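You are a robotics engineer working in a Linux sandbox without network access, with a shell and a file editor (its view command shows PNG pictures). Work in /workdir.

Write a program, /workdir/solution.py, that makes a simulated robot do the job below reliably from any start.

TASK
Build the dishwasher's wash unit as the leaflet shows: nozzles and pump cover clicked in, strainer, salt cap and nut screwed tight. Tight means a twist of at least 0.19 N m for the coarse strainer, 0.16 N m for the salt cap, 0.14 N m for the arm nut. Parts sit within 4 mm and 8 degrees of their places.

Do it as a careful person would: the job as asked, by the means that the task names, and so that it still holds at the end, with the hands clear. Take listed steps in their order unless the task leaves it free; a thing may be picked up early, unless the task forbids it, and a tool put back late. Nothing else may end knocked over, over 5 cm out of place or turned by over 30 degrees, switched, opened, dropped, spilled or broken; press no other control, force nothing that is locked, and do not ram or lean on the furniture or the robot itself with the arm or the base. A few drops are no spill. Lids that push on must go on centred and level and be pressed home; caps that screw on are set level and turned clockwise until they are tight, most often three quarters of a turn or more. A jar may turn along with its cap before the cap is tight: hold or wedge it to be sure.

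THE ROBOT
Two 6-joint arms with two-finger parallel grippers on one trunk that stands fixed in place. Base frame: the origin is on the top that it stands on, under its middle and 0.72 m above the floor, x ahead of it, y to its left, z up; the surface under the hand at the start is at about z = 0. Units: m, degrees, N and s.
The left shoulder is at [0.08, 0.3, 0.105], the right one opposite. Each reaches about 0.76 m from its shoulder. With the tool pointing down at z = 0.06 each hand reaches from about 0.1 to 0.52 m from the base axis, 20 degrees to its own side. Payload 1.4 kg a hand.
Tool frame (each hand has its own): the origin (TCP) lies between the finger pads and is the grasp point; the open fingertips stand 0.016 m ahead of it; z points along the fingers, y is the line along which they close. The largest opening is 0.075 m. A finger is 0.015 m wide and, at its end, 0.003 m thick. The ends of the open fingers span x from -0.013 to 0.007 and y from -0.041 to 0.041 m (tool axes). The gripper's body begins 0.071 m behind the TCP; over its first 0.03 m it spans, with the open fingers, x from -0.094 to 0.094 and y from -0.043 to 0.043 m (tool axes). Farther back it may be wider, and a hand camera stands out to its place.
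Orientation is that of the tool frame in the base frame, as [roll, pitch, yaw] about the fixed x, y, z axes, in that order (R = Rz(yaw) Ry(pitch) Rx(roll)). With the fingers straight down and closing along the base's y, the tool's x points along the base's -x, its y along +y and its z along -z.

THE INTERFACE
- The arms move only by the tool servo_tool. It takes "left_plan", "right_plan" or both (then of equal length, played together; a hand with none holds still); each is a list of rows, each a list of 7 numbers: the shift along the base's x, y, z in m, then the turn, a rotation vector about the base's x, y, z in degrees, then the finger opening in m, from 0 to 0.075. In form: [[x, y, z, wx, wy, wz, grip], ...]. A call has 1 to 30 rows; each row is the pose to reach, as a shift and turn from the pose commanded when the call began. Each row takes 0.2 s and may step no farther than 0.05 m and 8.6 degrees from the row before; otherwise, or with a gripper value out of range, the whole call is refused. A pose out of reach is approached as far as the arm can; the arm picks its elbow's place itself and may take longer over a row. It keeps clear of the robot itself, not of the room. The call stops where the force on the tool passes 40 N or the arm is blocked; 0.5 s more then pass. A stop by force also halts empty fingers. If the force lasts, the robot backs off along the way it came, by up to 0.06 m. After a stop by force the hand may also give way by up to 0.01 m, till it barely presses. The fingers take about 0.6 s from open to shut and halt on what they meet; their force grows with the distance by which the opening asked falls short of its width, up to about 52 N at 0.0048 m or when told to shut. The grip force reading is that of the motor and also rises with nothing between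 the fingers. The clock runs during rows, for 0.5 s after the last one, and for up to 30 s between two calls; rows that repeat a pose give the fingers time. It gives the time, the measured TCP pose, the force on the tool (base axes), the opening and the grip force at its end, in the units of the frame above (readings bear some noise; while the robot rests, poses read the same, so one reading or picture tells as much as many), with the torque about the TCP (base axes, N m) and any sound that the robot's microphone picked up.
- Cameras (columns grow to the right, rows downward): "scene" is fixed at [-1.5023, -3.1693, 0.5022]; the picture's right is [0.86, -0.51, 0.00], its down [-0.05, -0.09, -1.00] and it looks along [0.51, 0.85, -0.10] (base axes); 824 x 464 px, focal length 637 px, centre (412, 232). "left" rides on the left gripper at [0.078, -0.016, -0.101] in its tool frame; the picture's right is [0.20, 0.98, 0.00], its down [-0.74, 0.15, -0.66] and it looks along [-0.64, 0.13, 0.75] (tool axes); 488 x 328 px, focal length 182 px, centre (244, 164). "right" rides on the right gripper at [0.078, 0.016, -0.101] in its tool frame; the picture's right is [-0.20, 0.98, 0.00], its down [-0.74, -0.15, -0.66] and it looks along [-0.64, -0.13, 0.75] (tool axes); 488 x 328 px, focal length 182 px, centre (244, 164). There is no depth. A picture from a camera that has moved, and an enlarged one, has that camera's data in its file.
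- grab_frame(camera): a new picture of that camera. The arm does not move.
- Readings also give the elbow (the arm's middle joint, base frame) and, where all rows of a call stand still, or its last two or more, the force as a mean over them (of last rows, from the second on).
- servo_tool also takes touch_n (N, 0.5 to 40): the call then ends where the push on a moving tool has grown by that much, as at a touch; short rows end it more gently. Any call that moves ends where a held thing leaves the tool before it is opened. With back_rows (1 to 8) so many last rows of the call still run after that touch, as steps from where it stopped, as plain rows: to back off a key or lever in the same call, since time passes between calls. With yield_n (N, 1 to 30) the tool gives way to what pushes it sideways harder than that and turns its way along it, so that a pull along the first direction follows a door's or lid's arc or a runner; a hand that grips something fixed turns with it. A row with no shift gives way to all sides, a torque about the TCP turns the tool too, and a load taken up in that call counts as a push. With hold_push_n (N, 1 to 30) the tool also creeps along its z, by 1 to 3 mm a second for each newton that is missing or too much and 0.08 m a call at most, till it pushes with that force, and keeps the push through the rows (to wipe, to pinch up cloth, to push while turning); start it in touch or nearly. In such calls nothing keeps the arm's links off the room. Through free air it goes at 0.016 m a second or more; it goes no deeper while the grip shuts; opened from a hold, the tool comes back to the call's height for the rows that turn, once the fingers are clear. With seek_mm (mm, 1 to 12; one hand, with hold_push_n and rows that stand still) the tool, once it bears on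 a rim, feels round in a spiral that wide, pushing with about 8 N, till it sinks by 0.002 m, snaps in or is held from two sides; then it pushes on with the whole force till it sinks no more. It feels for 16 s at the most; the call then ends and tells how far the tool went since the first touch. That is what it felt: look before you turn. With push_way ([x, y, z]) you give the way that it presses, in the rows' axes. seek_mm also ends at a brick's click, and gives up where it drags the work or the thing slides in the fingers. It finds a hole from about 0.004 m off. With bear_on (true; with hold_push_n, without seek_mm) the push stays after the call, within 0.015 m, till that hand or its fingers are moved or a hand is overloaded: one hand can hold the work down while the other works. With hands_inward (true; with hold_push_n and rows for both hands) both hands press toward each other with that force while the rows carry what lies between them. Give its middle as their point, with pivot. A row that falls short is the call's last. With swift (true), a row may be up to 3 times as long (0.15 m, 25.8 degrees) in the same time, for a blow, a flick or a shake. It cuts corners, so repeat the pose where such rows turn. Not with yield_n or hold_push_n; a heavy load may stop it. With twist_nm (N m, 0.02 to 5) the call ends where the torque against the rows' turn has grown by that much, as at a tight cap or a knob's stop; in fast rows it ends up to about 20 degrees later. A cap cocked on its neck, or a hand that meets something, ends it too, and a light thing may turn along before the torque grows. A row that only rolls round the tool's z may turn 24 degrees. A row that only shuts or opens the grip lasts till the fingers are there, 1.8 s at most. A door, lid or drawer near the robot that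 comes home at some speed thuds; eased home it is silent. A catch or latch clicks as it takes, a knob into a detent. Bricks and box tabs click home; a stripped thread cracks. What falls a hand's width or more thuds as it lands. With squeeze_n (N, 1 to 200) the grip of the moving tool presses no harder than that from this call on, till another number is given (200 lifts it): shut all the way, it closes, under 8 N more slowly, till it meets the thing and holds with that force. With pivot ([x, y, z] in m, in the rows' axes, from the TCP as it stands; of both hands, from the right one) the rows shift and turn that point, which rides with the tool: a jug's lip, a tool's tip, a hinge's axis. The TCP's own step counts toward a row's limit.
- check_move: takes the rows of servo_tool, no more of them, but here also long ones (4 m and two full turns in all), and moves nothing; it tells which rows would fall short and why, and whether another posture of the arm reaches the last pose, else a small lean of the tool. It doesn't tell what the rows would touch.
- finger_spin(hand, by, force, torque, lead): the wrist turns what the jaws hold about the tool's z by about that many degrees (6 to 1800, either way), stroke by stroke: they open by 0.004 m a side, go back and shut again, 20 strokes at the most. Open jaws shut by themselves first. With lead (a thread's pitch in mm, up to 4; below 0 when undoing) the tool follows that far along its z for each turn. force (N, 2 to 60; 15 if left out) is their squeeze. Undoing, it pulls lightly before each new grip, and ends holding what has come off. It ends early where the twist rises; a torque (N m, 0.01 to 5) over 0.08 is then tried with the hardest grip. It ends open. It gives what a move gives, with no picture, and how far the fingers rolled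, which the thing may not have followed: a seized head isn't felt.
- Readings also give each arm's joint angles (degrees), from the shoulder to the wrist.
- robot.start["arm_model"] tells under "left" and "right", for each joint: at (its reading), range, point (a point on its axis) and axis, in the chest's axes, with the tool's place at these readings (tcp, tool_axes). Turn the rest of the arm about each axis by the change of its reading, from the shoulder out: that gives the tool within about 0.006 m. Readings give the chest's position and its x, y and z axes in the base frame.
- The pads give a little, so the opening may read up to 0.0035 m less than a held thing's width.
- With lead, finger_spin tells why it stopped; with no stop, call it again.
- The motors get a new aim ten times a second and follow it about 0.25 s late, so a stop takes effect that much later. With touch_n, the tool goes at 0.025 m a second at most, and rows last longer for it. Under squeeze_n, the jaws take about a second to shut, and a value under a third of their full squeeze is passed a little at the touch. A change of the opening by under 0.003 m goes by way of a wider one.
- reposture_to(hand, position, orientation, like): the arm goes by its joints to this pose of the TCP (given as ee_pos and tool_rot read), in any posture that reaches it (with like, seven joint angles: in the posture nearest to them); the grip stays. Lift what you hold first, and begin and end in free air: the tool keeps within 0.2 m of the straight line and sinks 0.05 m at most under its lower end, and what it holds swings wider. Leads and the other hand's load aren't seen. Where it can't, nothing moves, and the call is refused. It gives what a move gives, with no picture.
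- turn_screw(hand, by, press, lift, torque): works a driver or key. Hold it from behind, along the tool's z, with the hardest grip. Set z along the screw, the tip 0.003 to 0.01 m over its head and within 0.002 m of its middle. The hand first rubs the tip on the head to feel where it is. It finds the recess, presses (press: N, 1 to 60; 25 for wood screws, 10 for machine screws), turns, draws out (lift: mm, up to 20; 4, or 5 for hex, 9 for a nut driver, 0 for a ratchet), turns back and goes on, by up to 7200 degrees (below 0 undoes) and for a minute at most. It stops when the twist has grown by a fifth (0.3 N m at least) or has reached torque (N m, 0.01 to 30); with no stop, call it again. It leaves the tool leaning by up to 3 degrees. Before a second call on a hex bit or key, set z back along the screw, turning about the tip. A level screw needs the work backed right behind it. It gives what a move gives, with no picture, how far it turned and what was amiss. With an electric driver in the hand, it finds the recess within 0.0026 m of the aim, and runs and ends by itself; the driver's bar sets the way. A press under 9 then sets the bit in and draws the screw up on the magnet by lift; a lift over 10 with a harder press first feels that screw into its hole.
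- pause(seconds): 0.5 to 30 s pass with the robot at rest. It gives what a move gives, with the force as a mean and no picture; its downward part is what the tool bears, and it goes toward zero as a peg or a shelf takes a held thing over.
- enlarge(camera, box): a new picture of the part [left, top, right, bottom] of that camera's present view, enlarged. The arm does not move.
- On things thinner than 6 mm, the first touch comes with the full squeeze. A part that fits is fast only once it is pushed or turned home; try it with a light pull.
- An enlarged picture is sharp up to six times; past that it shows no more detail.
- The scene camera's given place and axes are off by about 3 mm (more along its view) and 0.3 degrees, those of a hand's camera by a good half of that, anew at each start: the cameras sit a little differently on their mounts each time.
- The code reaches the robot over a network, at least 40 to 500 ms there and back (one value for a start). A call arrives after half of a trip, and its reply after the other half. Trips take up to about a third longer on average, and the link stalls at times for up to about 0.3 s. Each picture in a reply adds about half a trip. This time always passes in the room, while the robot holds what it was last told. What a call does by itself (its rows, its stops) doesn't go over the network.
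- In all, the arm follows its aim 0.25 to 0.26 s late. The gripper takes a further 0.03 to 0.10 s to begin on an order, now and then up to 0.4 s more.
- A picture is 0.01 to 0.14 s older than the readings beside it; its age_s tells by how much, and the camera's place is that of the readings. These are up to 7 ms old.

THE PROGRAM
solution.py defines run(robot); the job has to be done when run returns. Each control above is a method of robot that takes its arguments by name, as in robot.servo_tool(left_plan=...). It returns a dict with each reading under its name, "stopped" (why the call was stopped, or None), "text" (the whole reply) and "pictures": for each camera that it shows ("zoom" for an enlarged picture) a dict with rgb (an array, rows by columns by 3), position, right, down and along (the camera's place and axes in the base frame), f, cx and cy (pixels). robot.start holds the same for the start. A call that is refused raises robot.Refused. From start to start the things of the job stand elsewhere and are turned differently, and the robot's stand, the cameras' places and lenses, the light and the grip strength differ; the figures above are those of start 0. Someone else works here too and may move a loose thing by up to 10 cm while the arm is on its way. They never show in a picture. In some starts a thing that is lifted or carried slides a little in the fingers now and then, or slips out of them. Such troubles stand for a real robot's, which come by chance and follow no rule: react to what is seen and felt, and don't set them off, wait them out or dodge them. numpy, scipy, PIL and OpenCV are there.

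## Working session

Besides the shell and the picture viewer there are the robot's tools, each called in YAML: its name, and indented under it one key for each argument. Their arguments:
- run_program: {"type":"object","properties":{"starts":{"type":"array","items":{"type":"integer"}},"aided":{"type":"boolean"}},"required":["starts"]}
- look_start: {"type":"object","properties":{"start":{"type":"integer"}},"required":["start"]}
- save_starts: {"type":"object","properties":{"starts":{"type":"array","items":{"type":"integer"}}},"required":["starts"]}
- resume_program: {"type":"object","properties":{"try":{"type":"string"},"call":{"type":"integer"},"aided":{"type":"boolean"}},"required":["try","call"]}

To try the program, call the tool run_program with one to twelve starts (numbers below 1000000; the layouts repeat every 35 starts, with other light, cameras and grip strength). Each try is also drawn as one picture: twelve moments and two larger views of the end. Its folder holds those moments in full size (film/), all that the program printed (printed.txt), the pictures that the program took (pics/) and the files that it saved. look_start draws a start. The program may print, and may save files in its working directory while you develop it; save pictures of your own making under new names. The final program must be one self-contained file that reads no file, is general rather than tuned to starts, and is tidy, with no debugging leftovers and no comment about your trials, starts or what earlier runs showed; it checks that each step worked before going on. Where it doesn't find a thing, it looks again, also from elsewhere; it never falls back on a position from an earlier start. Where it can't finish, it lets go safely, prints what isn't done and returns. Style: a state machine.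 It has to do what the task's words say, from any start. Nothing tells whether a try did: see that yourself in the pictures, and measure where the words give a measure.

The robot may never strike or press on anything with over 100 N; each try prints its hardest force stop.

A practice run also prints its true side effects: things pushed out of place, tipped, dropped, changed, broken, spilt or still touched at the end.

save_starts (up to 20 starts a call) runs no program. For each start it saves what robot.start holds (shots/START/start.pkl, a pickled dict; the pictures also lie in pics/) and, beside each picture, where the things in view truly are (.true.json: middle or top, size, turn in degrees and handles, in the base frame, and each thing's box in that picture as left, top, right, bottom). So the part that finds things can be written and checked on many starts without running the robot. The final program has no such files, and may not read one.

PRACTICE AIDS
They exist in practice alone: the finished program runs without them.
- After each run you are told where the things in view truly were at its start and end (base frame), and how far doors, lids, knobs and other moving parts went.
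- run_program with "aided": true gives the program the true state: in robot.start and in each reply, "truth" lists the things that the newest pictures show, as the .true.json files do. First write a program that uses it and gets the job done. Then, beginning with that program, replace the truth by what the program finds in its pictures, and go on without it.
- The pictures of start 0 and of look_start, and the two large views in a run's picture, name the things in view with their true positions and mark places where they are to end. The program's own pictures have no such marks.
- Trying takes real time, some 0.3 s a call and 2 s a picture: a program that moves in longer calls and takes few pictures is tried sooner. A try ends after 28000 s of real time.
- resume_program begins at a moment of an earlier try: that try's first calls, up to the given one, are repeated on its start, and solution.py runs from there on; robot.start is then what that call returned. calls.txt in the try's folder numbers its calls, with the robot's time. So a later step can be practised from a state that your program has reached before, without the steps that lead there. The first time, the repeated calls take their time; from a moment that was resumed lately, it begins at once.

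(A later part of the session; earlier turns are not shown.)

```bash
cd /workdir && cat src/e_plan.py src/f_hand.py
```

```text
# ---------------------------------------------------------------- room to move

FULL_OPENING = 75.
ROBOT_BLOCKS = [(0, 0, 0, 0, 56, 0, 85), (-15, 0, 0, 0, 30, 0, 700)]
ROBOT_BLOCKS += [(x, y, *row) for x, y, _ in BASE.values()
                 for row in ((42, 106, 0, 0, 36), (0, 0, 68, 62, 122), (0, 0, 50, 0, 165))]
UNFIT = 1e3


def hand_balls(hand, opening):
    """The hand as balls in the tool's frame: x, y, z, radius and the clearance wanted."""
    balls = []
    for z in 16, 11, 4, -5, -15, -25, -35, -45, -53:
        back = np.interp(z, [-51, -45, -33, 16], [-94, -72, -52, -2.5])
        thickness = np.interp(z, [-55, -15, 16], [24, 6.5, 2.5])
        wanted = np.interp(z, [-45, -10, 16], [12, 6, 3.5])
        balls += [(x, side * (opening / 2 + y), z, 0, wanted) for side in (1, -1)
                  for x in np.linspace(back, 7.5, int((7.5 - back) / 13) + 2) for y in (0, thickness)]
    balls += [(x, y, -75, 11, 12) for x in np.linspace(-88, -1, 7) for y in np.linspace(-39, 39, 6)]
    balls += [(-44, 0, z, 32, 14) for z in (-105, -135, -165)]
    y = MOUNT[hand][1, 3]
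    balls += [(85, y, -109, 19, 14)] + [(x, y * x / 85, -117, 10, 14) for x in np.linspace(-10, 65, 6)]
    return np.array(balls)


def load_balls(kind, held):
    """A held part as balls in the tool's frame."""
    if kind is WASH_ARM:
        points, radius = [(x, y, 7) for x in np.linspace(-173, 173, 25) for y in (-11, 11) if abs(x) > 40], 7
    else:
        radius = min(kind.radius, kind.height / 2, 8)
        ring = rot(2, np.arange(0, 360, 36.)) @ [kind.radius - radius, 0, 0]
        points = np.vstack([ring + UP * z for z in (radius, kind.height - radius)])
    return np.c_[place(held, points), np.tile([radius, 10], (len(points), 1))]


def sideways(points, rows):
    """From points (..., 3) to the obstacles' outlines, below zero inside; the obstacles make the last axis."""
    points, rows = points[..., None].astype(np.float32), rows.astype(np.float32).T
    x, y, c, s = points[..., 0, :] - rows[0], points[..., 1, :] - rows[1], np.cos(rows[2] * RAD), np.sin(rows[2] * RAD)
    u, v = abs(c * x + s * y) - rows[3], abs(c * y - s * x) - rows[4]
    return np.hypot(u.clip(0), v.clip(0)) + np.maximum(u, v).clip(None, 0) - rows[5]


def distances(points, rows):
    side, z = sideways(points, rows), points[..., 2:]
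    height = np.float32(np.maximum(z - rows[:, 7], np.where(rows[:, 6] > 30, rows[:, 6], -99) - z))
    return np.hypot(side.clip(0), height.clip(0)) + np.maximum(side, height).clip(None, 0)


def from_segment(points, a, b):
    way = (b - a)[..., None, :]
    off = points - a[..., None, :]
    return norm(off - ((off * way).sum(-1) / (way * way).sum(-1)).clip(0, 1)[..., None] * way)


def tightness(clear, wanted):
    """Cost of a clearance: nothing beyond twice what is wanted, steep past the touch."""
    share = clear / wanted
    return .1 * (2 - share).clip(0) + wanted * (1 - share).clip(0) ** 2 + 4 * (-clear).clip(0)


def shunning(poses, T):
    """Cost of being near a pose at which something went wrong."""
    apart = (poses - T)[..., :3, :]
    return 5 * np.exp(-(norm(apart[..., 3]) / 50) ** 2 - (apart[..., :3] ** 2).sum((-2, -1)) / .5)


class Room:
    """The obstacles as now known. Past the patch of table that the kit covers, nothing is known."""

    def __init__(self, calibration, obstacles, patch, setbacks=()):
        self.calibration, self.obstacles, self.setbacks = calibration, obstacles, setbacks
        self.fence = ConvexHull(patch).equations

    def outside(self, points):
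        return (points[..., :2] @ self.fence[:, :2].T + self.fence[:, 2]).max(-1)

    def cost(self, hand, poses, balls, spare=1):
        """How bad each tool pose is, by joint limits, clearances and reaching into the unknown."""
        shape, poses = poses.shape[:-2], poses.reshape(-1, 4, 4)
        q = self.calibration.joints(hand, poses)
        free = slack(q)
        costs = np.where(free > spare, 3 * (1 - free / 12).clip(0) ** 2 + .3 * (1 - free / 40).clip(0), UNFIT)
        costs += (spare > 0) * ((50 - np.nan_to_num(q[:, 2])).clip(0) / 10) ** 2  # a straight arm moves unevenly
        fit = np.flatnonzero(costs < UNFIT)
        for k in np.array_split(fit, len(fit) // 100 + 1) if len(fit) else ():
            costs[k] += self.crowding(hand, poses[k], q[k], balls)
        costs += sum(shunning(poses, T) for T in self.setbacks)
        return costs.clip(None, UNFIT).reshape(shape)

    def screening(self, eyes, point, size):
        """Cost of looking from each eye at a thing of some size, by the obstacles in the way."""
        rows = self.obstacles[(sideways(point, self.obstacles) < 160) & (self.obstacles[:, 7] > point[2] + 20)]
        t = np.linspace(.2, .9, 8)
        clear = distances(point + t[:, None] * (eyes - point)[:, None], rows).min(-1, initial=99)
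        return 4 * (1 - (clear / ((1 - t) * size / 2 + 4)).min(1)).clip(0, 2)

    def crowding(self, hand, poses, q, balls):
        joints, link, _ = chain(q + self.calibration.joint_error(hand, q))
        joints = place(self.calibration.stand(hand), joints)
        shoulder, elbow, wrist, roll = np.moveaxis(joints, 1, 0)
        points = place(poses, balls[:, :3])
        cost = tightness(from_segment(points, shoulder, elbow) - balls[:, 3] - 44, 14).max(1)
        arm = np.stack([wrist, roll, roll + 72 * link[:, :, 2], (elbow + 3 * wrist) / 4], 1)
        points = np.concatenate([points, arm], 1)
        radii, wanted = np.r_[balls[:, 3], [36] * 4], np.r_[balls[:, 4], [20] * 4]
        cost += tightness(points[..., 2] - radii, wanted).max(1)
        reach = norm(points[..., :2] - poses[:, None, :2, 3]).max() + 30
        near = self.obstacles[sideways(poses[:, :3, 3], self.obstacles).min(0) < reach + 30]
        low = points[..., 2].min(0) - radii < near[:, 7, None] + 2 * wanted
        for row, k in zip(near, low):
            if k.any():
                cost += tightness(distances(points[:, k], row[None])[..., 0] - radii[k], wanted[k]).max(1)
        height = points[..., 2] - radii
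        beyond = self.outside(points) + radii - np.interp(height, [0, 125, 170, 300], [25, 30, 80, 130])
        return cost + (beyond.max(1).clip(0) / 25) ** 2


# ---------------------------------------------------------------- the hands

CLEAR_SIGHT = unit(np.array([0, -.49, 1]))  # in the camera's frame, away from the fingers
SAFE_HEIGHT = 165.


class Trouble(Exception):
    """A step did not go as meant."""


class Astray(Trouble):
    """The plate is not where it was."""


class OutOfReach(Trouble):
    """The robot would not let an arm take a pose."""


class Link:
    """The robot, its newest readings and whether it has heard a click that no pop has undone."""

    def __init__(self, robot):
        self.robot, self.readings, self.clicked = robot, robot.start, False
        self.calls, self.pictures, self.truth = 0, [], {}  #dbg

    def call(self, name, **arguments):
        try:
            reply = getattr(self.robot, name)(**arguments)
        except self.robot.Refused as refusal:
            raise Trouble(f'{name} was refused: {refusal}')
        if 'left_ee_pos' in reply:
            self.readings = reply
        for sound in re.findall(r'snap|click|pop', ' '.join(re.findall(r'heard:.*', reply['text']))):
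            self.clicked = sound != 'pop'
        watch(self, name, arguments, reply)  #dbg
        return reply


class Hand:
    def __init__(self, name, link, calibration):
        self.name, self.link, self.calibration = name, link, calibration
        self.jaws = FULL_OPENING
        self.load, self.held = None, None
        self.wood = USUAL_WOOD
        self.ordered = self.read_pose  # the soft arm stands off this pose by what pushes on it
        self.setbacks = []  # tool poses at which something went wrong

    def reading(self, what):
        return self.link.readings[f'{self.name}_{what}']

    @property
    def read_pose(self):
        R = Rotation.from_euler('xyz', self.reading('tool_rot'), degrees=True).as_matrix()
        return pose(1e3 * np.array(self.reading('ee_pos')), R)

    @property
    def q(self):
        return solve(pose(-BASE[self.name]) @ self.read_pose)

    @property
    def tool(self):
        return self.calibration.tool(self.name, self.q)

    @property
    def opening(self):
        return 1e3 * self.reading('opening')

    @property
    def push(self):
        """The upward force on the tool."""
        return self.link.readings.get(f'{self.name}_mean force', self.reading('wrist_force'))[2]

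    @property
    def carried(self):
        """The pose of what it holds."""
        return self.tool @ self.held

    @property
    def dropped(self):
        return self.load is not None and self.opening < self.load.kind.width / 2

    def mind_load(self):
        if self.dropped:
            raise Trouble(f'the {self.load.kind.name} slipped out')

    def grips(self, kind):
        return self.jaws == 0 and -5 < self.opening - kind.width < 2.5

    def balls(self, opening=None):
        if self.load is None:
            return hand_balls(self.name, self.opening if opening is None else opening)
        return np.vstack([hand_balls(self.name, self.load.kind.width), load_balls(self.load.kind, self.held)])

    def as_read(self, poses):
        q = self.calibration.joints(self.name, np.array(poses))
        if np.isnan(q).any():
            raise Trouble('a pose is out of reach')
        return pose(BASE[self.name]) @ chain(q)[2]

    def rows(self, poses, origin, opening):
        shifts, turns = (poses[:, :3, 3] - origin[:3, 3]) / 1e3, turn_of(poses[:, :3, :3] @ origin[:3, :3].T)
        for before, vector in zip(turns, turns[1:]):
            if norm(vector - before) > 180:
                vector -= 360 * unit(vector)
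        return {self.name + '_plan': np.c_[shifts, turns, np.full(len(poses), opening / 1e3)].tolist()}

    def follow(self, poses, step=46., hold=0, slackly=False, **options):
        """Runs through tool poses in rows no longer than step; whether a stop that was asked for ended it.

        It starts from where the tool is and so keeps up any push; slackly, from where the tool was sent.
        """
        origin = self.ordered if slackly else self.read_pose
        path, turn_step = [origin], 17 if options.get('swift') else 8.2
        for T in self.as_read(poses):
            last = path[-1]
            count = max(norm(T[:3, 3] - last[:3, 3]) / step, norm(turn_of(T[:3, :3] @ last[:3, :3].T)) / turn_step)
            path += list(between(last, T, max(1, int(np.ceil(count)))))
        path, stopped = np.array(path[1:] + path[-1:] * hold), None
        while len(path) and not stopped:
            reply = self.link.call('servo_tool', **self.rows(path[:30], origin, self.jaws), **options)
            stopped, end, path = reply['stopped'], path[:30][-1], path[30:]
            turned = turn(turn_of(end[:3, :3] @ origin[:3, :3].T @ self.ordered[:3, :3]))
            self.ordered, origin = pose((self.ordered + end - origin)[:3, 3], turned), end
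            if stopped or max(map(float, re.findall(r'short by ([\d.]+) m', reply['text'])), default=0) > .012:
                self.ordered = origin = self.read_pose
                if not stopped and len(path):
                    stopped = 'stopped short of a pose that the arm cannot take'
            strained(self)  #dbg
        if stopped and 'left the tool' in stopped:
            self.link.call('pause', seconds=1)
        self.mind_load()
        if stopped and 'amount asked' not in stopped:
            raise Trouble(f'the {self.name} hand was {stopped}')
        return bool(stopped)

    def settle(self, T, across=.7, along=1.4, tries=3):
        """Nudges the free tool till it stands within these distances of T."""
        for _ in range(tries):
            if norm((T - self.tool)[:2, 3]) > across or abs((T - self.tool)[2, 3]) > along:
                self.follow([T])
                log('  settle', (self.tool - T)[:3, 3])  #dbg

    def relax(self, T=None):
        """Takes back all push, and rests at T or where it is."""
        self.follow([self.tool if T is None else T], step=15, hold=1, slackly=True)

    def shut(self, squeeze):
        self.jaws = 0
        self.follow([self.tool], squeeze_n=squeeze)

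    def open(self, opening):
        self.jaws, self.load = opening, None
        self.relax()

    def allowed(self, poses, opening):
        """Whether the robot would let the arm take these poses, coming from where it is."""
        way = self.sweep(self.tool, poses[0])
        way = np.concatenate([way[::len(way) // 20 + 2], poses])
        text = self.link.call('check_move', **self.rows(self.as_read(way), self.ordered, opening))['text']
        short = re.search(r'fall short:([^(]*)', text)
        if short: log('not allowed', len(way), text[:200])  #dbg
        return not short or max(map(int, re.findall(r'\d+', short[1])), default=0) <= len(way) - len(poses)

    def snap(self, point=None, size=None):
        """A picture; with a point, an enlarged one that spans `size` round it."""
        if point is None:
            reply = self.link.call('grab_frame', camera=self.name)
        else:
            Q = place(inv(self.calibration.camera(self.name, self.q)), point)
            depth = max(Q[2], 1)
            span = np.clip(size * FOCAL * norm(Q) / depth ** 2, 55, FRAME[1]) * FRAME / FRAME[1]
            corner = np.clip(FRAME / 2 + FOCAL * Q[:2] / depth - span / 2, 0, FRAME - span)
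            reply = self.link.call('enlarge', camera=self.name, box=np.r_[corner, corner + span].astype(int).tolist())
        self.mind_load()
        picture = Picture(next(iter(reply['pictures'].values())), self.name, self.opening, self.calibration)
        if point is None:
            self.wood = wood_shade(picture, self.wood)
        picture.wood = self.wood
        keep(self.link, picture)  #dbg
        return picture

    def lookout(self, inward, radius, z):
        """The steepest tool pose at a place given by the arm's swing toward the other arm, radius and height."""
        point = BASE[self.name] + rot(2, -inward if self.name == 'left' else inward) @ [radius, 0, z]
        poses = aimed(self.name, point, np.arange(4, 60, 2.))
        return poses[np.argmax(slack(self.calibration.joints(self.name, poses)) > 4)]

    def watching(self, point, distance, elevation, yaw):
        """A tool pose, over everything on the table, that shows a point well; None if there is none."""
        R = rot(2, yaw) @ aimed(self.name, point, np.arange(-30, 80, 2.))[:, :3, :3]
        sight = R @ MOUNT[self.name][:3, :3] @ CLEAR_SIGHT
        poses = pose(point - distance * sight - R @ MOUNT[self.name][:3, 3], R)
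        fit = (slack(self.calibration.joints(self.name, poses)) > 3) & (poses[:, 2, 3] > SAFE_HEIGHT)
        fit &= norm((poses[:, :3, 3] - BASE[self.name])[:, :2]) > 150
        return poses[fit][abs(angle(-sight[fit], UP) + elevation - 90).argmin()] if fit.any() else None

    def raised(self, T, z, radius=0):
        """T taken up to a height and out to a radius, leaning outward as far as the reach needs."""
        offset = (T[:3, 3] - BASE[self.name]) * [1, 1, 0]
        way = unit(offset) * max(0, radius - norm(offset)) + UP * max(0, z - T[2, 3])
        leans = np.arange(0, 60, 3.)[:, None] * np.cross(unit(offset), UP)
        poses = pose(T[:3, 3] + way, turn(leans) @ T[:3, :3])
        free = slack(self.calibration.joints(self.name, poses))
        return poses[np.argmax(free >= 3)] if way.any() and free.max() >= 3 else T

    def sweep(self, A, B):
        """Poses from A to B with all joints turning evenly, about a row apart."""
        qa, qb = self.calibration.joints(self.name, np.array([A, B]))
        if np.isnan(qa + qb).any():
            raise Trouble('a pose is out of reach')
        fine = self.calibration.tool(self.name, np.linspace(qa, qb, 80))
        steps = twist_of(inv(fine[:-1]) @ fine[1:])
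        rows = np.r_[0, np.cumsum(np.maximum(norm(steps[:, :3]) / 42, norm(steps[:, 3:]) / 7.6))]
        t = np.interp(np.linspace(0, rows[-1], int(rows[-1]) + 2)[1:], rows, np.linspace(0, 1, 80))
        return self.calibration.tool(self.name, qa + t[:, None] * (qb - qa))

    def route(self, goal, room, opening=None):
        """The best way to a pose: up, across and down again."""
        start, balls = self.tool, self.balls(opening)
        wide, options = balls + [0, 0, 0, 10, 0], []
        heights = [0] + [z for z in range(70, 260, 30) if z > min(start[2, 3], goal[2, 3])]
        close = min(norm((T[:3, 3] - BASE[self.name])[:2]) for T in (start, goal)) < 220
        for z, radius in [(z, radius) for z in heights for radius in (0, 180, 250)[:1 + 2 * close]]:
            A, B = self.raised(start, z, radius), self.raised(goal, z, radius)
            across = self.sweep(A, B)
            dense = np.concatenate([between(P, Q, 3) for P, Q in zip([A, *across], across)])
            ends = np.concatenate([between(start, A, 8), between(B, goal, 8)])
            away = np.minimum(norm(dense[:, :3, 3] - start[:3, 3]), norm(dense[:, :3, 3] - goal[:3, 3])) > 25
            cost = room.cost(self.name, np.concatenate([ends, dense[~away]]), balls, -10).max()
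            cost += room.cost(self.name, dense[away], wide, -10).max(initial=0) + z / 250
            options.append((cost, ([] if A is start else [A]) + list(across) + ([] if B is goal else [goal])))
        return min(options, key=lambda option: option[0])

    def travel(self, goal, room, opening=None):
        cost, path = self.route(goal, room, opening)
        if cost > 6: log('travel', self.name, 'cost %.1f' % cost, 'top %.0f' % max(T[2, 3] for T in path))  #dbg
        if opening is not None:
            self.jaws = opening
        self.follow(path, hold=1, slackly=True)
        if norm((goal - self.tool)[:3, 3]) > 6:
            log('arrived off', (self.tool - goal)[:3, 3], self.reading('wrist_force'))  #dbg
            if norm(np.array(self.reading('wrist_force'))) > 8:
                self.relax()
                raise Trouble(f'the {self.name} hand met something on its way')
            self.ordered = self.read_pose
```

```bash
cd /workdir && cat src/h_bench.py
```

```text
# ---------------------------------------------------------------- the workbench

LOW, HIGH = (170, 175), (245, 245)  # radius and height of the hand for a view; the first view is its parking place
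VIEWS = {'left': [(-12, *HIGH), (-12, *LOW), (30, *LOW), (80, *LOW), (70, 200, 245), (25, *HIGH)],
         'right': [(-30, *HIGH), (-65, *LOW), (-15, *LOW), (30, *LOW), (80, *LOW), (15, *HIGH)]}
PLATE_VIEWS = [(360, 50, 0), (300, 70, 0), (310, 65, 35), (310, 65, -35)]
BOARDS = [(SUMP_BOARD, SUMP_BOARD_BLOCKS, (SLEEVE, IMPELLER, CHECK_VALVE, SALT_CAP, STRAINER, COVER, PILLAR)),
          (NOZZLE_BOARD, NOZZLE_BOARD_BLOCKS, (RING, WASHER, NUT, SPRAY, DRIVE))]
ROBOT_FEET = [(0, 0, 0, 0, 56, 0, 85)] + [(x, y, *row) for x, y, _ in BASE.values()
                                          for row in ((38, 102, 0, 0, 10), (0, 0, 40, 0, 120))]
UNSEEN_TABLE = [(400, 0, 300, 800, 0, 0, 125)]
SURE, LIKELY = .55, .33


class Bench:
    """The two hands, what stands on the table and what is built, and the looking that tells it."""

    def __init__(self, robot):
        self.link, self.calibration = Link(robot), Calibration()
        self.hands = [Hand(name, self.link, self.calibration) for name in HANDS]
        self.loose, self.built, self.arm_yaw = [], [], 0.
        self.boards, self.backdrop, self.patch = np.zeros((0, 8)), np.zeros((0, 8)), None

    def seat(self, kind, hole=0):
        spun = pose(R=rot(2, self.arm_yaw if kind is WASH_ARM or kind in HOLES else 0))
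        return self.calibration.plate() @ spun @ pose([*(kind.seat or (hole, 0)), kind.home])

    def fitted(self):
        return [Part(kind, self.seat(kind, hole)) for kind, hole in self.built]

    def free_holes(self, kind):
        return [hole for hole in HOLES.get(kind, [0]) if (kind, hole) not in self.built]

    def hole_under(self, kind, T):
        """The free hole over whose seat a part at T stands, or None."""
        offsets = {hole: (T - self.seat(kind, hole))[:3, 3] for hole in self.free_holes(kind)}
        return next((hole for hole, off in offsets.items() if norm(off[:2]) < 12 and off[2] > -15), None)

    def free_hands(self):
        return [hand for hand in self.hands if not hand.load]

    def missing(self, kind):
        known = [built for built, _ in self.built] + [part.kind for part in self.loose]
        return LEAFLET.count(kind) - known.count(kind)

    def floor(self, point):
        """The height of what a part at this point would lie on."""
        flats = np.vstack([self.boards, blocks(self.calibration.plate(), PLATE_BLOCKS[:1])])
        return flats[sideways(point, flats) < 0, 7].max(initial=0)

    def obstacles(self, without=()):
        """All that stands on the table, but for the parts or the built kinds named."""
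        parts = [part for part in self.loose if part not in without]
        parts += [part for part in self.fitted() if part.kind not in without]
        return np.vstack([blocks(np.eye(4), ROBOT_BLOCKS), blocks(self.calibration.plate(), PLATE_BLOCKS),
                          self.boards, self.backdrop, *[part.blocks() for part in parts]])

    def room(self, hand, *without):
        if self.patch is None:
            return Room(self.calibration, blocks(np.eye(4), ROBOT_BLOCKS + UNSEEN_TABLE), box(2e3, 2e3))
        other, = [other for other in self.hands if other is not hand]
        parked = self.parking(other)
        body = [blocks(pose(place(parked, point)), [(0, 0, 0, 0, radius, -rise, rise)])
                for point, radius, rise in (((0, 0, -10), 45, 28), ((0, 0, -120), 100, 70))]
        obstacles = np.vstack([self.obstacles((hand.load, *without)), *body])
        return Room(self.calibration, obstacles, self.patch, hand.setbacks)

    def widen_patch(self):
        rows = np.vstack([blocks(np.eye(4), ROBOT_BLOCKS), blocks(self.calibration.plate(), PLATE_BLOCKS), self.boards,
                          *[part.blocks() for part in self.loose]])
        corners = [row[:2] + box(*(row[3:5] + row[5])) @ rot(2, -row[2])[:2, :2] for row in rows]
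        self.patch = np.vstack(corners + ([] if self.patch is None else [self.patch]))

    def parking(self, hand):
        return hand.lookout(*VIEWS[hand.name][0])

    def park(self, hand):
        if norm((self.parking(hand) - hand.tool)[:3, 3]) > 25:
            hand.travel(self.parking(hand), self.room(hand), None if hand.load else FULL_OPENING)

    def make_way(self, hand):
        for other in self.hands:
            if other is not hand:
                self.park(other)

    def best_allowed(self, hand, poses, above, costs, opening):
        """The index of the cheapest tool pose that the robot would let a hand come down to from above."""
        self.make_way(hand)
        limit = min(costs.min() + 25, UNFIT)
        for _ in range(25):
            k = np.unravel_index(costs.argmin(), costs.shape)
            if costs[k] >= limit:
                break
            if hand.allowed([above[k], poses[k], pose(-3 * UP) @ poses[k]], opening):
                return k
            hand.setbacks.append(poses[k])
            costs = costs + shunning(poses, poses[k])
            costs[k] = UNFIT
        raise OutOfReach(f'the {hand.name} hand cannot get there')

    def go(self, hand, goal, opening=None):
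        """Takes a hand to a pose, with the other one parked."""
        self.make_way(hand)
        moved = twist_of(inv(hand.tool) @ goal)
        if norm(moved[:3]) > 3 or norm(moved[3:]) > 1 or opening not in (None, hand.jaws):
            hand.travel(goal, self.room(hand), opening)

    def view_from(self, hand, goal):
        self.go(hand, goal, None if hand.load else FULL_OPENING)
        picture = hand.snap()
        picture.aim = goal
        if hand.load:
            picture.cover(pieces(hand.load.kind.shapes, picture.tool @ hand.held))
        return picture

    def cover_known(self, picture):
        """Masks the known things; once work has begun, a part may lie on the plate's deck."""
        plate = self.calibration.plate()
        deck = [] if self.patch is None else [place(plate, PLATE[1].corners[1::2])]
        solids = [solid for part in self.fitted() + self.loose for solid in part.pieces()]
        picture.cover(pieces(PLATE[:2], plate), but=deck)
        picture.cover(solids + pieces(PLATE[2:], plate) + prisms(blocks(np.eye(4), ROBOT_FEET)))

    def cover_nearer(self, picture, part):
        """Masks the known things that may stand before a part."""
        eye, middle = picture.pose[:3, 3], part.middle
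        solids = [solid for other in self.fitted() + self.loose if other is not part for solid in other.pieces()]
        picture.cover([solid for solid in solids + pieces(PLATE, self.calibration.plate())
                       if solid[:, 2].min() > middle[2] + part.kind.size
                       or solid[:, 2].max() > middle[2] and norm(solid.mean(0) - eye) < norm(middle - eye)])

    # -- the plate

    def cover_fitted(self, picture, plate):
        moved = plate @ inv(self.calibration.plate())
        picture.cover([place(moved, solid) for part in self.fitted() for solid in part.pieces()])
        return picture

    def spot_plate(self, picture):
        """The plate's pose in a picture, however far off it may be, and the trust in it."""
        T, found = find_plate(picture)
        if not self.built:
            return T, found
        believed = self.calibration.plate()
        guesses = believed, T @ pose(R=rot(2, 180 * (T[:3, 0] @ believed[:3, 0] < 0)))
        return max((fit([self.cover_fitted(copy(picture), guess)], PLATE, guess, spread((5, 5, 5, 1.5, 1.5, 1.5)))
                    for guess in guesses), key=lambda entry: entry[1])

    def find_plate(self):
        """Looks for the plate as if its place were unknown."""
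        for view in (30, *LOW), (25, *HIGH), (80, *LOW), (55, 200, 245):
            for hand in self.free_hands():
                picture = self.view_from(hand, hand.lookout(*view))
                T, found = self.spot_plate(picture)
                log('plate', hand.name, view, found, T[:3, 3], bearing(T[:, 0]))  #dbg
                if found > .62:
                    self.calibration.put_plate(T, (40, 40, 10))
                    self.calibration.saw_plate(hand.name, picture.q, inv(picture.pose) @ T)
                    return
        raise Trouble('the sump plate is not to be found')

    def sight_plate(self, picture):
        """Refines the calibration by a whole picture of the plate; whether the plate was there."""
        self.cover_fitted(picture, self.calibration.plate())
        covariance = self.calibration.spread(picture.hand, picture.q) + spread((1, 1, 1, .2, .2, .2))
        T, _ = fit([picture], PLATE, self.calibration.plate(), covariance)
        T, found = fit([picture], PLATE, T, spread((3, 3, 3, 1, 1, 1)))
        log('sight', picture.hand, found, twist_of(inv(self.calibration.plate()) @ T))  #dbg
        if found > .6:
            self.calibration.saw_plate(picture.hand, picture.q, inv(picture.pose) @ T)
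        return found > .6

    def calibrate(self, hand):
        """Views the plate from several sides; the pictures that showed it."""
        middle, shown = self.calibration.plate()[:3, 3] + UP * DECK, []
        for view in PLATE_VIEWS:
            goal = hand.watching(middle, *view)
            if goal is not None:
                picture = self.view_from(hand, goal)
                if not shown:
                    T, found = self.spot_plate(picture)
                    if found > .62:
                        self.calibration.saw_plate(hand.name, picture.q, inv(picture.pose) @ T)
                        shown.append(picture)
                elif self.sight_plate(picture):
                    shown.append(picture)
        return shown

    # -- loose parts

    def inspect(self, hand, point, kinds, depth):
        """Enlarges a spot; the part of these kinds that it most likely shows."""
        zoom = hand.snap(point, 1.3 * max(kind.size for kind in kinds) + 25)
        self.cover_known(zoom)
        floor = self.floor(point) if self.patch is not None else 6
        finds = [identify(zoom, kind, point, floor, depth) for kind in kinds]
        zoom.asked = [(part.kind.name, point, part.pose, part.trust) for part in finds]  #dbg
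        return max(finds, key=lambda part: part.trust)

    def best_views(self, pictures, point):
        """The pictures that show a point, the nearest and clearest first."""
        def remoteness(picture):
            Q = place(inv(picture.pose), point + np.array([(*corner, 0) for corner in box(20, 20)]))
            return norm(Q).mean() * (3 - 2 * picture.shows(Q).mean()) / unit(picture.pose[:3, 3] - point)[2] ** .3
        return sorted(pictures, key=remoteness)

    def vacant(self, part):
        """Whether a part could be there, with the leaflet and the other parts where they are."""
        return (sideways(part.middle, self.backdrop) > 0).all() and not any(map(part.overlaps, self.loose))

    def visits(self, pictures, kind, doubtful):
        """The likeliest places for the missing parts of a kind, each with a picture not yet used for it."""
        options = []
        for point, votes in candidates(pictures, kind):
            guess = Part(kind, pose(point - kind.middle))
            trusts = [part.trust for asked, part in doubtful if asked.kind is kind and asked.overlaps(guess)]
            if self.vacant(guess):
                picture = self.best_views(pictures, point)[len(trusts) % len(pictures)]
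                options.append((votes * np.prod([min(1.5 * trust, .7) for trust in trusts]), picture, guess))
        return [option[1:] for option in sorted(options, key=lambda option: -option[0])[:self.missing(kind)]]

    def gather(self, pictures, kinds, depth=4, rounds=6):
        """Inspects the likeliest places in the pictures till no part of the kinds is missing."""
        doubtful = []
        for _ in range(rounds):
            for picture in pictures if any(map(self.missing, kinds)) else ():
                self.cover_known(picture)
            visits = [visit for kind in filter(self.missing, kinds) for visit in self.visits(pictures, kind, doubtful)]
            for picture, guess in sorted(visits, key=lambda visit: -pictures.index(visit[0])):
                if self.missing(guess.kind) and self.vacant(guess):
                    hand = self.hands[HANDS.index(picture.hand)]
                    self.go(hand, picture.aim, FULL_OPENING)
                    hand.wood = picture.wood
                    alike = next((group for group in LOOKALIKES if guess.kind in group), [guess.kind])
                    part = self.inspect(hand, guess.middle, list(filter(self.missing, alike)), depth)
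                    log('inspect', guess.kind.name, guess.middle, part.kind.name, part.trust, part.middle, angle(part.pose[:3, 2], UP))  #dbg
                    if part.trust > SURE and self.vacant(part):
                        self.loose.append(part)
                    else:
                        doubtful.append((guess, part))
        for _, part in sorted(doubtful, key=lambda entry: -entry[1].trust):
            if part.trust > LIKELY and self.missing(part.kind) and self.vacant(part):
                self.loose.append(part)

    def ground(self, part):
        """Slides a part along its line of sight till it lies on what is under it."""
        axis = part.pose[:3, 2]
        downhill = unit(axis * axis[2] - UP) * part.kind.radius * (norm(axis[:2]) > .15)
        for _ in range(2):
            sight = part.middle - part.eye
            gap = part.middle[2] - part.kind.rise(axis) - self.floor(part.middle + downhill)
            part.pose = pose(-sight * gap / sight[2]) @ part.pose

    def look_round(self):
        return [self.view_from(hand, hand.lookout(*view))
                for hand in self.hands[::-1] for view in VIEWS[hand.name][::-1]]

    def survey(self, pictures):
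        """Finds all the loose parts anew; the first time also the wash arm's rest, the leaflet and the boards."""
        self.loose = [hand.load for hand in self.hands if hand.load]
        for picture in pictures:
            picture.relocate()
            self.cover_known(picture)
        if self.missing(WASH_ARM):
            T, found = find_wash_arm(pictures)
            log('arm', found, T[:3, 3], bearing(T[:, 0]))  #dbg
            if found > .6:
                self.loose.append(Part(WASH_ARM, T, found))
            if found > .6 and not len(self.backdrop):
                self.boards = np.vstack([self.boards, blocks(pose(T[:3, 3] * [1, 1, 0], T[:3, :3]), ARM_REST_BLOCKS)])
                self.backdrop = blocks(find_leaflet(pictures, T), LEAFLET_BLOCKS)
                log('leaflet', self.backdrop[0, :3] - [*T[:2, 3], 0])  #dbg
        self.gather(pictures, SMALL_KINDS, 10)
        for shapes, rows, kinds in BOARDS if self.patch is None else ():
            near = [part.middle for part in self.loose if part.kind in kinds]
            T, found = find_board(pictures, shapes, np.median(near, 0)) if near else (None, 0)
            log('board', found, T[:3, 3], bearing(T[:, 0]))  #dbg
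            if found > .4:
                self.boards = np.vstack([self.boards, blocks(pose(T[:3, 3] * [1, 1, 0], T[:3, :3]), rows)])
        for part in self.loose:
            if part.kind is not WASH_ARM:
                self.ground(part)
        self.widen_patch()

    def search_near(self, hand, point, kind):
        """Looks for a part of this kind round the place where it was last."""
        pictures, known, way = [], list(self.loose), (point - BASE[hand.name]) * [1, 1, 0]
        spot = BASE[hand.name] + unit(way) * np.clip(norm(way), 270, 560)
        for view in (300, 75, 0), (300, 70, 50), (300, 70, -50), (340, 55, 0):
            goal = hand.watching(spot, *view)
            if goal is not None and self.missing(kind):
                pictures.append(self.view_from(hand, goal))
                if kind is WASH_ARM:
                    self.cover_known(pictures[-1])
                    T, found = find_wash_arm(pictures)
                    self.loose += [Part(kind, T, found)] * int(found > .6)
                elif len(pictures) > 1:
                    self.gather(pictures, [kind], rounds=2)
        for part in self.loose:
            if part not in known and kind is not WASH_ARM:
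                self.ground(part)
        self.widen_patch()

    # -- close looks

    def recheck(self, hand, part):
        """A loose part as it looks from the hand over it."""
        kind = part.kind
        zoom = hand.snap(part.middle, 200 if kind is WASH_ARM else 1.3 * kind.size + 25)
        self.cover_nearer(zoom, part)
        if kind is WASH_ARM:
            return Part(kind, *fit([hand.snap(), zoom], kind.shapes, part.pose, spread((5, 4, 2, 1.5, 1, 1.5))))
        seen = appraise(zoom, kind, part.pose, (3, 3, 2.5, 4, 4, .1))
        if seen.trust < SURE or kind in HOLES:
            anew = identify(zoom, kind, part.middle, self.floor(part.middle))
            seen = anew if anew.trust > seen.trust + .03 else seen
        if angle(seen.pose[:3, 2], UP) < 5:
            upright = about(seen.middle, swing(seen.pose[:3, 2], UP)) @ seen.pose
            seen = appraise(zoom, kind, upright, (2, 2, 1.5, .3, .3, .1), coarse=False)
        return seen

    def look_at_load(self, hand):
        """Measures how a part lies in the fingers, where it may have slid."""
        kind = hand.load.kind
        pictures = [hand.snap(place(hand.carried, kind.middle), 200 if kind is WASH_ARM else 1.3 * kind.size + 14)]
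        pictures += [hand.snap()] if kind is WASH_ARM else []
        guess, pinch = pictures[0].tool @ hand.held, place(inv(hand.held), TIP + kind.depth * FINGER_WAY)
        fits = [fit(pictures, kind.shapes, guess, spread(sigmas, pinch))
                for sigmas in ((1.2, .8, 1.2, 1.2, 1.5, .5), (4, 1, 4, 2, 9, .5))]
        T, found = fits[int(fits[1][1] > fits[0][1] + .05)]
        log('held', fits[0][1], fits[1][1], twist_of(pose(-pinch) @ inv(guess) @ T @ pose(pinch)))  #dbg
        hand.held = inv(pictures[0].tool) @ T
        return found

    def sight_arm(self, pictures):
        """The fitted wash arm's pose in whole or enlarged pictures, however it has spun, and the trust in it."""
        T, covariance = self.seat(WASH_ARM), spread((2, 2, 2, .6, .6, 3))
        fits = [fit(pictures, WASH_ARM.shapes, T, covariance)]
        if fits[0][1] < .55:
            fits += [fit(pictures, WASH_ARM.shapes, guess, covariance) for guess in spun(T, np.arange(-88, 89, 8))]
        T, found = max(fits, key=lambda entry: entry[1] * len(pictures[0].edges(WASH_ARM.shapes, entry[0])[0]) ** .15)
        if found > .45:
            self.arm_yaw += wrap(bearing(T[:, 0]) - bearing(self.seat(WASH_ARM)[:, 0]))
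        return T, found

    def sight_seat(self, hand, part, hole):
        """The pose of a part's seat as it looks from the hand over it."""
        kind = part.kind
        over = UP * (kind.mouth - kind.home)
        pictures = [hand.snap(), hand.snap(place(self.seat(kind, hole), over), 90)]
        hiding = [other for other in self.fitted() if kind.seat or other.kind is not WASH_ARM]
        hiding.append(Part(kind, hand.carried) if hand.load else part)
        for picture in pictures:
            picture.cover([solid for other in hiding for solid in other.pieces()])
        if kind.seat:
            covariance = self.calibration.spread(hand.name, pictures[0].q) + spread((2, 2, 1.5, .3, .3, .4))
            T, found = fit(pictures, PLATE, self.calibration.plate(), covariance)
            log('plate', found, twist_of(inv(self.calibration.plate()) @ T))  #dbg
            seen = inv(pictures[0].pose) @ T
            if found > .6:
                self.calibration.saw_plate(hand.name, pictures[0].q, seen, 2)
            for picture in pictures:
                picture.relocate()
            shapes, known, T = PLATE, self.calibration.plate(), pictures[0].pose @ seen
        else:
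            T, _ = self.sight_arm(pictures)
            shapes, known = WASH_ARM.shapes, self.seat(WASH_ARM)
        seat = self.seat(kind, hole)
        mouth = place(inv(known) @ seat, over)
        T, found = fit(pictures, shapes, T, spread((2, 2, 2, .4, .4, .5), mouth), False, (6, 4, 3, 2, 2))
        offset = place(T, mouth) - place(known, mouth)
        log('seat', found, offset, 'yaw %.1f' % self.arm_yaw)  #dbg
        if found < .4 or norm(offset) > 12:
            raise Astray(f'the seat of the {kind.name} is not where it was')
        return pose(offset) @ seat

    def sight_seated(self, hand, part, hole, rise=0.):
        """A part's seat, and the part as it is seen on it: at the rise expected, or else clearly somewhere higher."""
        kind, seat = part.kind, self.sight_seat(hand, part, hole)
        zoom = hand.snap(place(seat, kind.middle + rise * UP), 200 if kind is WASH_ARM else 1.3 * kind.size + 25)
        local = seat @ inv(self.seat(kind, hole))
        zoom.screens = [(shape, local @ self.calibration.plate()) for shape in PLATE[2:]]
        zoom.screens += [(shape, local @ other.pose) for other in self.fitted() for shape in other.kind.shapes[:1]]
        guess = pose(seat[:3, 3], rot(2, bearing(part.pose[:, 0])))
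        T, found = fit([zoom], kind.shapes, pose(rise * UP) @ guess, spread((.7, .7, 2, 1.5, 1.5, 2), kind.middle))
        if found < .55:
            covariance = spread((1, 1, 3, 5, 5, 2), kind.middle)
            higher = [fit([zoom], kind.shapes, pose(z * UP) @ guess, covariance)
                      for z in np.arange(5, min(kind.mouth - kind.home + 6, 45), 5)]
            T, found = max([(T, found)] + [(T, found - .12) for T, found in higher], key=lambda entry: entry[1])
        return seat, Part(kind, T, found, zoom.pose[:3, 3])
```

```bash
cd /workdir && cat src/i_grasps.py
```

```text
# ---------------------------------------------------------------- the choice of grasps

TIP, FINGER_WAY = np.array([2.5, 0, 16]), np.array([-.37, 0, -.93])
STEP = 7.5
HEADINGS = np.arange(0, 360, STEP)
LEANS = np.r_[-180:-60:STEP, -60:60:5., 60:180:STEP]
HOVER, OVER_MOUTH = 30., 13.
REGRASP, TURNING, HOPELESS = 4., 2.5, 60.  # costs


@dataclass
class Plan:
    cost: float
    part: Part
    hand: Hand
    grips: np.ndarray
    onward: np.ndarray  # cost of the rest of the way, by grip
    hole: float
    rest: np.ndarray  # where it is put down to be grasped anew, if it cannot go to its seat at once
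    grip: np.ndarray


def grips(kind, leans=LEANS):
    """Tool poses in a part's frame, by their lean from its axis; it may be grasped from any heading with each."""
    R = rot(1, -leans) @ DOWN
    heights = np.interp(abs(leans), [42, 48, 60, 120], np.broadcast_to(kind.grip_at, 3)[[0, 1, 1, 2]])
    depths = kind.depth * np.interp(abs(leans), [20, 50, 90, 130], [1, .6, 1.1, .6])
    return pose(heights[:, None] * UP - (R @ (TIP + depths[:, None] * FINGER_WAY)[..., None])[..., 0], R)


def arm_grips(offsets):
    return np.concatenate([pose([x, 0, 0]) @ grips(WASH_ARM, LEANS[abs(LEANS) < 50]) for x in offsets])


def spun(T, headings=HEADINGS):
    return T @ pose(R=rot(2, headings))


def flipped(kind, T):
    return T @ about(kind.middle, rot(0, 180))


def sides(kind, T):
    """The poses that a part at T might as well be said to have."""
    if kind is WASH_ARM:
        return spun(T, np.array([0, 180]))
    ends = [T, flipped(kind, T)] if kind.two_ended and abs(T[2, 2]) < .6 else [T]
    return np.concatenate([spun(end, HEADINGS + bearing(end[2, :2])) for end in ends])


def hovering(T):
    """The pose from which the open hand slides down to T."""
    y = T[..., :3, 1]
    return pose(HOVER * unit(UP - y * y[..., 2:])) @ T


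def longest_run(good):
    """The first and last of the longest unbroken range of HEADINGS that are good."""
    count = np.arange(2 * len(good))
    runs = (count - np.maximum.accumulate(np.where(np.tile(good, 2), -1, count))).clip(None, len(good))
    return STEP * (runs.argmax() - runs.max() + 1), STEP * runs.argmax()


def stroke_range(costs):
    return longest_run(costs < costs.min() + 2)


class Planner:
    def __init__(self, bench):
        self.bench = bench

    def working(self, hand, room, kind, poses, above, elevation, balls=None):
        """Cost of the open hand at poses and above them, where its camera should look down steeply enough."""
        balls = hand_balls(hand.name, kind.gape) if balls is None else balls
        costs, steep = np.full(poses.shape[:-2], UNFIT), poses[..., 2, 2] < -.45
        costs[steep] = room.cost(hand.name, poses[steep], balls)
        fair = costs < HOPELESS
        sight = place(above[fair], MOUNT[hand.name][:3, 3]) - place(poses[fair], TIP)
        costs[fair] += room.cost(hand.name, above[fair], balls) + (
            (angle(sight, UP) + elevation - 90).clip(0) / 12) ** 2
        return costs

    def picking(self, hand, part, T, options):
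        """Tool poses and their costs for a part at T, by grip and side."""
        kind, room = part.kind, self.bench.room(hand, part)
        poses, middle = sides(kind, T) @ options[:, None], place(T, kind.middle)
        sunk = np.clip(self.bench.floor(middle) + kind.rise(T[:3, 2]) - middle[2], 0, 3) * (kind is not WASH_ARM)
        grounded = pose(sunk * UP) @ poses
        costs = self.working(hand, room, kind, grounded, hovering(grounded), 30)
        eyes = place(hovering(poses[costs < HOPELESS]), MOUNT[hand.name][:3, 3])
        costs[costs < HOPELESS] += room.screening(eyes, middle, kind.size)
        return poses, costs

    def seating(self, hand, part, seat, options, headings=HEADINGS):
        """Cost of bringing a part home, by grip and heading."""
        kind, room = part.kind, self.bench.room(hand, part)
        placed = spun(pose(UP * kind.drop) @ seat, headings)
        poses = placed @ options[:, None]
        above = pose(UP * (kind.mouth + OVER_MOUTH - kind.home - kind.drop)) @ poses
        costs = self.working(hand, room, kind, poses, above, 35)
        leans = angle(options[:, :3, 2], -UP)[:, None]
        costs += (leans / 32) ** 2 + (leans / 34) ** 6 if kind in HOLES else (leans / 45) ** 2
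        if kind is WASH_ARM:
            yaws = bearing(placed[:, :3, 0]) - bearing(self.bench.calibration.plate()[:, 0])
            costs += self.arm_crowding(yaws) + abs(wrap(yaws, 180)) / 90 + abs(place(options, TIP)[:, :1]) / 10
            costs += sum(self.overhang(yaws, other) / 5 for other in self.bench.loose if other.kind in (WASHER, NUT))
        return costs

    def arm_crowding(self, yaws):
        """Cost of the wash arm on the spindle at these yaws, by its nearness to the robot."""
        balls = load_balls(WASH_ARM, pose(UP * WASH_ARM.home))
        points = place(spun(self.bench.calibration.plate(), yaws), balls[:, :3])
        return tightness(distances(points, blocks(np.eye(4), ROBOT_BLOCKS)).min((1, 2)) - balls[0, 3], 10)

    def overhang(self, yaws, part):
        """Cost of the wash arm on the spindle at these yaws, by how it keeps a hand from a loose part."""
        x, y, _ = place(inv(spun(self.bench.calibration.plate(), yaws)), part.middle).T
        return 10 * (1 - np.hypot((abs(x) - 170).clip(0), y) / 105).clip(0) ** 2

    def seat_table(self, part, hole, options):
        """Least cost of seating a part, by hand and grip."""
        costs = np.array([self.seating(hand, part, self.bench.seat(part.kind, hole), options)
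                          for hand in self.bench.hands])
        if part.kind.torque:
            return np.apply_along_axis(lambda row: row.min() + 90 / (20 + np.ptp(stroke_range(row))), 2, costs)
        return costs.min(2)

    def rest_table(self, part, T, options):
        return np.array([self.picking(hand, part, T, options)[1].min(1) for hand in self.bench.hands])

    def spots(self, part, hands, count):
        """Free and level places that these hands reach well."""
        grid, rows = MAP[::4, ::4].reshape(-1, 3), self.bench.obstacles((part,))
        apart, flat = sideways(grid, rows) - part.kind.size / 2, rows[:, 7] < 10
        clear = apart[:, ~flat].min(1)
        level = ((apart[:, flat] > 10) | (apart[:, flat] < -10 - part.kind.size)).all(1)
        radii = np.array([norm(grid - BASE[hand.name]) for hand in hands])
        costs = (((radii - 320).clip(0) / 100) ** 2 + ((240 - radii).clip(0) / 50) ** 2).sum(0)
        costs += 3 * (1 - clear / 90).clip(0) ** 2
        costs[~level | (clear < 15) | (self.bench.room(hands[0]).outside(grid) > -50)] = UNFIT
        chosen = []
        while len(chosen) < count and costs.min() < UNFIT:
            spot = grid[costs.argmin()]
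            chosen.append(spot + UP * self.bench.floor(spot))
            costs[norm(grid - spot) < 60] = UNFIT
        return chosen

    def plan(self, kind):
        """The cheapest start toward the next seat for a part of this kind."""
        hands = self.bench.hands
        options = arm_grips((0, 18, -18)) if kind is WASH_ARM else grips(kind)
        parts, holes = [part for part in self.bench.loose if part.kind is kind], self.bench.free_holes(kind)
        for part in list(parts):
            begun = self.bench.hole_under(kind, part.pose)
            parts, holes = (parts, holes) if begun is None else ([part], [begun])
        tables = [(self.rest_table(part, part.pose, options), part) for part in parts]
        here, part = min(tables, key=lambda entry: entry[0].min())
        tables = [(self.seat_table(part, hole, options), hole) for hole in holes]
        seat, hole = min(tables, key=lambda entry: min((here + entry[0]).min(), entry[0].min() + REGRASP + 2))
        first, last = (hands[table.min(1).argmin()] for table in (here, seat))
        rests, tables, onward, via = [], [], seat, seat[None]
        for extra in self.rests(part, first, last) if kind is not WASH_ARM else ():
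            if (here + onward).min() < here.min() + seat.min() + REGRASP * (1 + bool(rests)) + 1 + 2 * bool(rests):
                break
            extra = [T for T in extra if norm((T - part.pose)[:3, 3]) > 30 or angle(T[:3, 2], part.pose[:3, 2]) > 25]
            rests += extra
            tables += [self.rest_table(part, T, options) for T in extra]
            for _ in range(3 * bool(rests)):
                via = np.array([seat] + [table + (table + onward).min() + REGRASP for table in tables])
                onward = via.min(0)
        way, hand, grip = np.unravel_index((here + via).argmin(), via.shape)
        rest = rests[way - 1] if way else None
        return Plan((here + via).min(), part, hands[hand], options, via[way, hand], hole, rest, options[grip])

    def rests(self, part, first, last):
        """Poses to put a part down in: first upright between the hands, then near the first one and lying too."""
        yield [pose(spot) for spot in self.spots(part, [first, last], 4)]
        spots, kind = self.spots(part, [first], 2), part.kind
        lying = [pose(spot + UP * kind.radius, R) @ pose(-kind.middle) for spot in spots
                 for R in rot(2, bearing(spot - BASE[first.name]) + np.arange(0, 360, 45)) @ rot(1, 93)]
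        yield [pose(spot) for spot in spots + self.spots(part, [last], 2)] + lying

    def any_rest(self, hand):
        """The pose in which a hand can best put down what it holds."""
        part, grip = hand.load, inv(hand.held)[None]
        groups = self.rests(part, hand, hand) if part.kind is not WASH_ARM else ()
        rests = [part.pose] + [T for group in groups for T in group]
        return min(rests, key=lambda T: self.picking(hand, part, T, grip)[1].min() + 3 * (T[2, 2] < .9))

    def free_yaws(self):
        """The yaws to which the wash arm can be spun without meeting the robot."""
        yaws = self.bench.arm_yaw + np.arange(-180, 181, STEP)
        costs, middle = self.arm_crowding(yaws), len(yaws) // 2
        free = costs < max(.5, costs[middle] + .01)
        return yaws[middle - free[middle::-1].cumprod().sum() + 1:middle + free[middle:].cumprod().sum()]

    def hole_costs(self, hand, kind, yaws):
        """Cost of bringing a hand to each free hole for a nozzle, by the wash arm's yaw."""
        bench, options = self.bench, grips(kind, np.arange(-10, 41, 12.5))
        holes = pose([(hole, 0, kind.mouth + OVER_MOUTH) for hole in bench.free_holes(kind)])
        poses = spun((spun(bench.calibration.plate(), yaws)[:, None] @ holes)[:, :, None], HEADINGS[::4])
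        poses = poses[:, :, None] @ options[:, None]
        costs = bench.room(hand, WASH_ARM, *HOLES).cost(hand.name, poses, hand_balls(hand.name, kind.gape))
        return (2 * costs + (angle(poses[..., :3, 2], -UP) / 30) ** 2).min((2, 3)).clip(None, REGRASP + 3)

    def better_yaw(self, plan):
        """A yaw of the fitted wash arm that makes a part much easier to fetch and to seat, or None."""
        kind, yaws = plan.part.kind, self.free_yaws()
        if self.bench.hole_under(kind, plan.part.pose) is not None:
            return None
        turns = abs(yaws - self.bench.arm_yaw)
        costs = self.overhang(yaws, plan.part)[:, None]
        if kind in HOLES:
            costs = costs + self.hole_costs(plan.hand, kind, yaws)
        others = sum(self.overhang(yaws, part) for part in self.bench.loose) / 5
        best = (costs.mean(1) + others + turns / 180).argmin()
        return yaws[best] if costs[best].min() + TURNING < costs[turns.argmin()].min() else None

    def turning(self, yaw):
        """The hand and tool poses that spin the wash arm toward a yaw, as far as one grasp can."""
        bench, choices = self.bench, []
        yaws = np.linspace(bench.arm_yaw, yaw, int(abs(yaw - bench.arm_yaw) / STEP) + 2)
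        options = arm_grips((0, 67, -67, 105, -105, 143, -143))
        options = np.concatenate(spun(pose(UP * (WASH_ARM.home + 2)), np.array([0, 180]))[:, None] @ options)
        poses = spun(bench.calibration.plate(), yaws) @ options[:, None]
        for hand in bench.hands:
            costs = self.working(hand, bench.room(hand, WASH_ARM, *HOLES), WASH_ARM, poses, hovering(poses), 30)
            totals = np.maximum.accumulate(costs, 1) + abs(yaws - yaw) / 20 + TURNING * (yaws != yaw)
            totals = totals[:, 1:] + ((angle(options[:, :3, 2], -UP) / 45) ** 2)[:, None]
            grip, end = np.unravel_index(totals.argmin(), totals.shape)
            choices.append((totals.min(), hand, poses[grip, :end + 2]))
        return min(choices, key=lambda choice: choice[0])

    def screwing(self, part):
        """The hand, grip and range of headings for the longest strokes on a part that sits on its thread."""
        options, choices = grips(part.kind, LEANS[abs(LEANS) < 50]), []
        for hand in self.bench.hands:
            poses = spun(pose(part.pose[:3, 3])) @ options[:, None]
            low = pose(UP * (part.kind.home - part.pose[2, 3])) @ poses
            costs = self.working(hand, self.bench.room(hand, part), part.kind, low, pose(UP * 5) @ poses, 0)
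            for grip, row in zip(options, costs):
                last, first = stroke_range(row)
                spare = max(0, first - last - 165) / 2
                cost = row.min() + 400 / (5 + min(first - last, 165)) + (angle(grip[:3, 2], -UP) / 25) ** 2
                choices.append((cost, hand, grip, first - spare, last + spare))
        return min(choices, key=lambda choice: choice[0])
```

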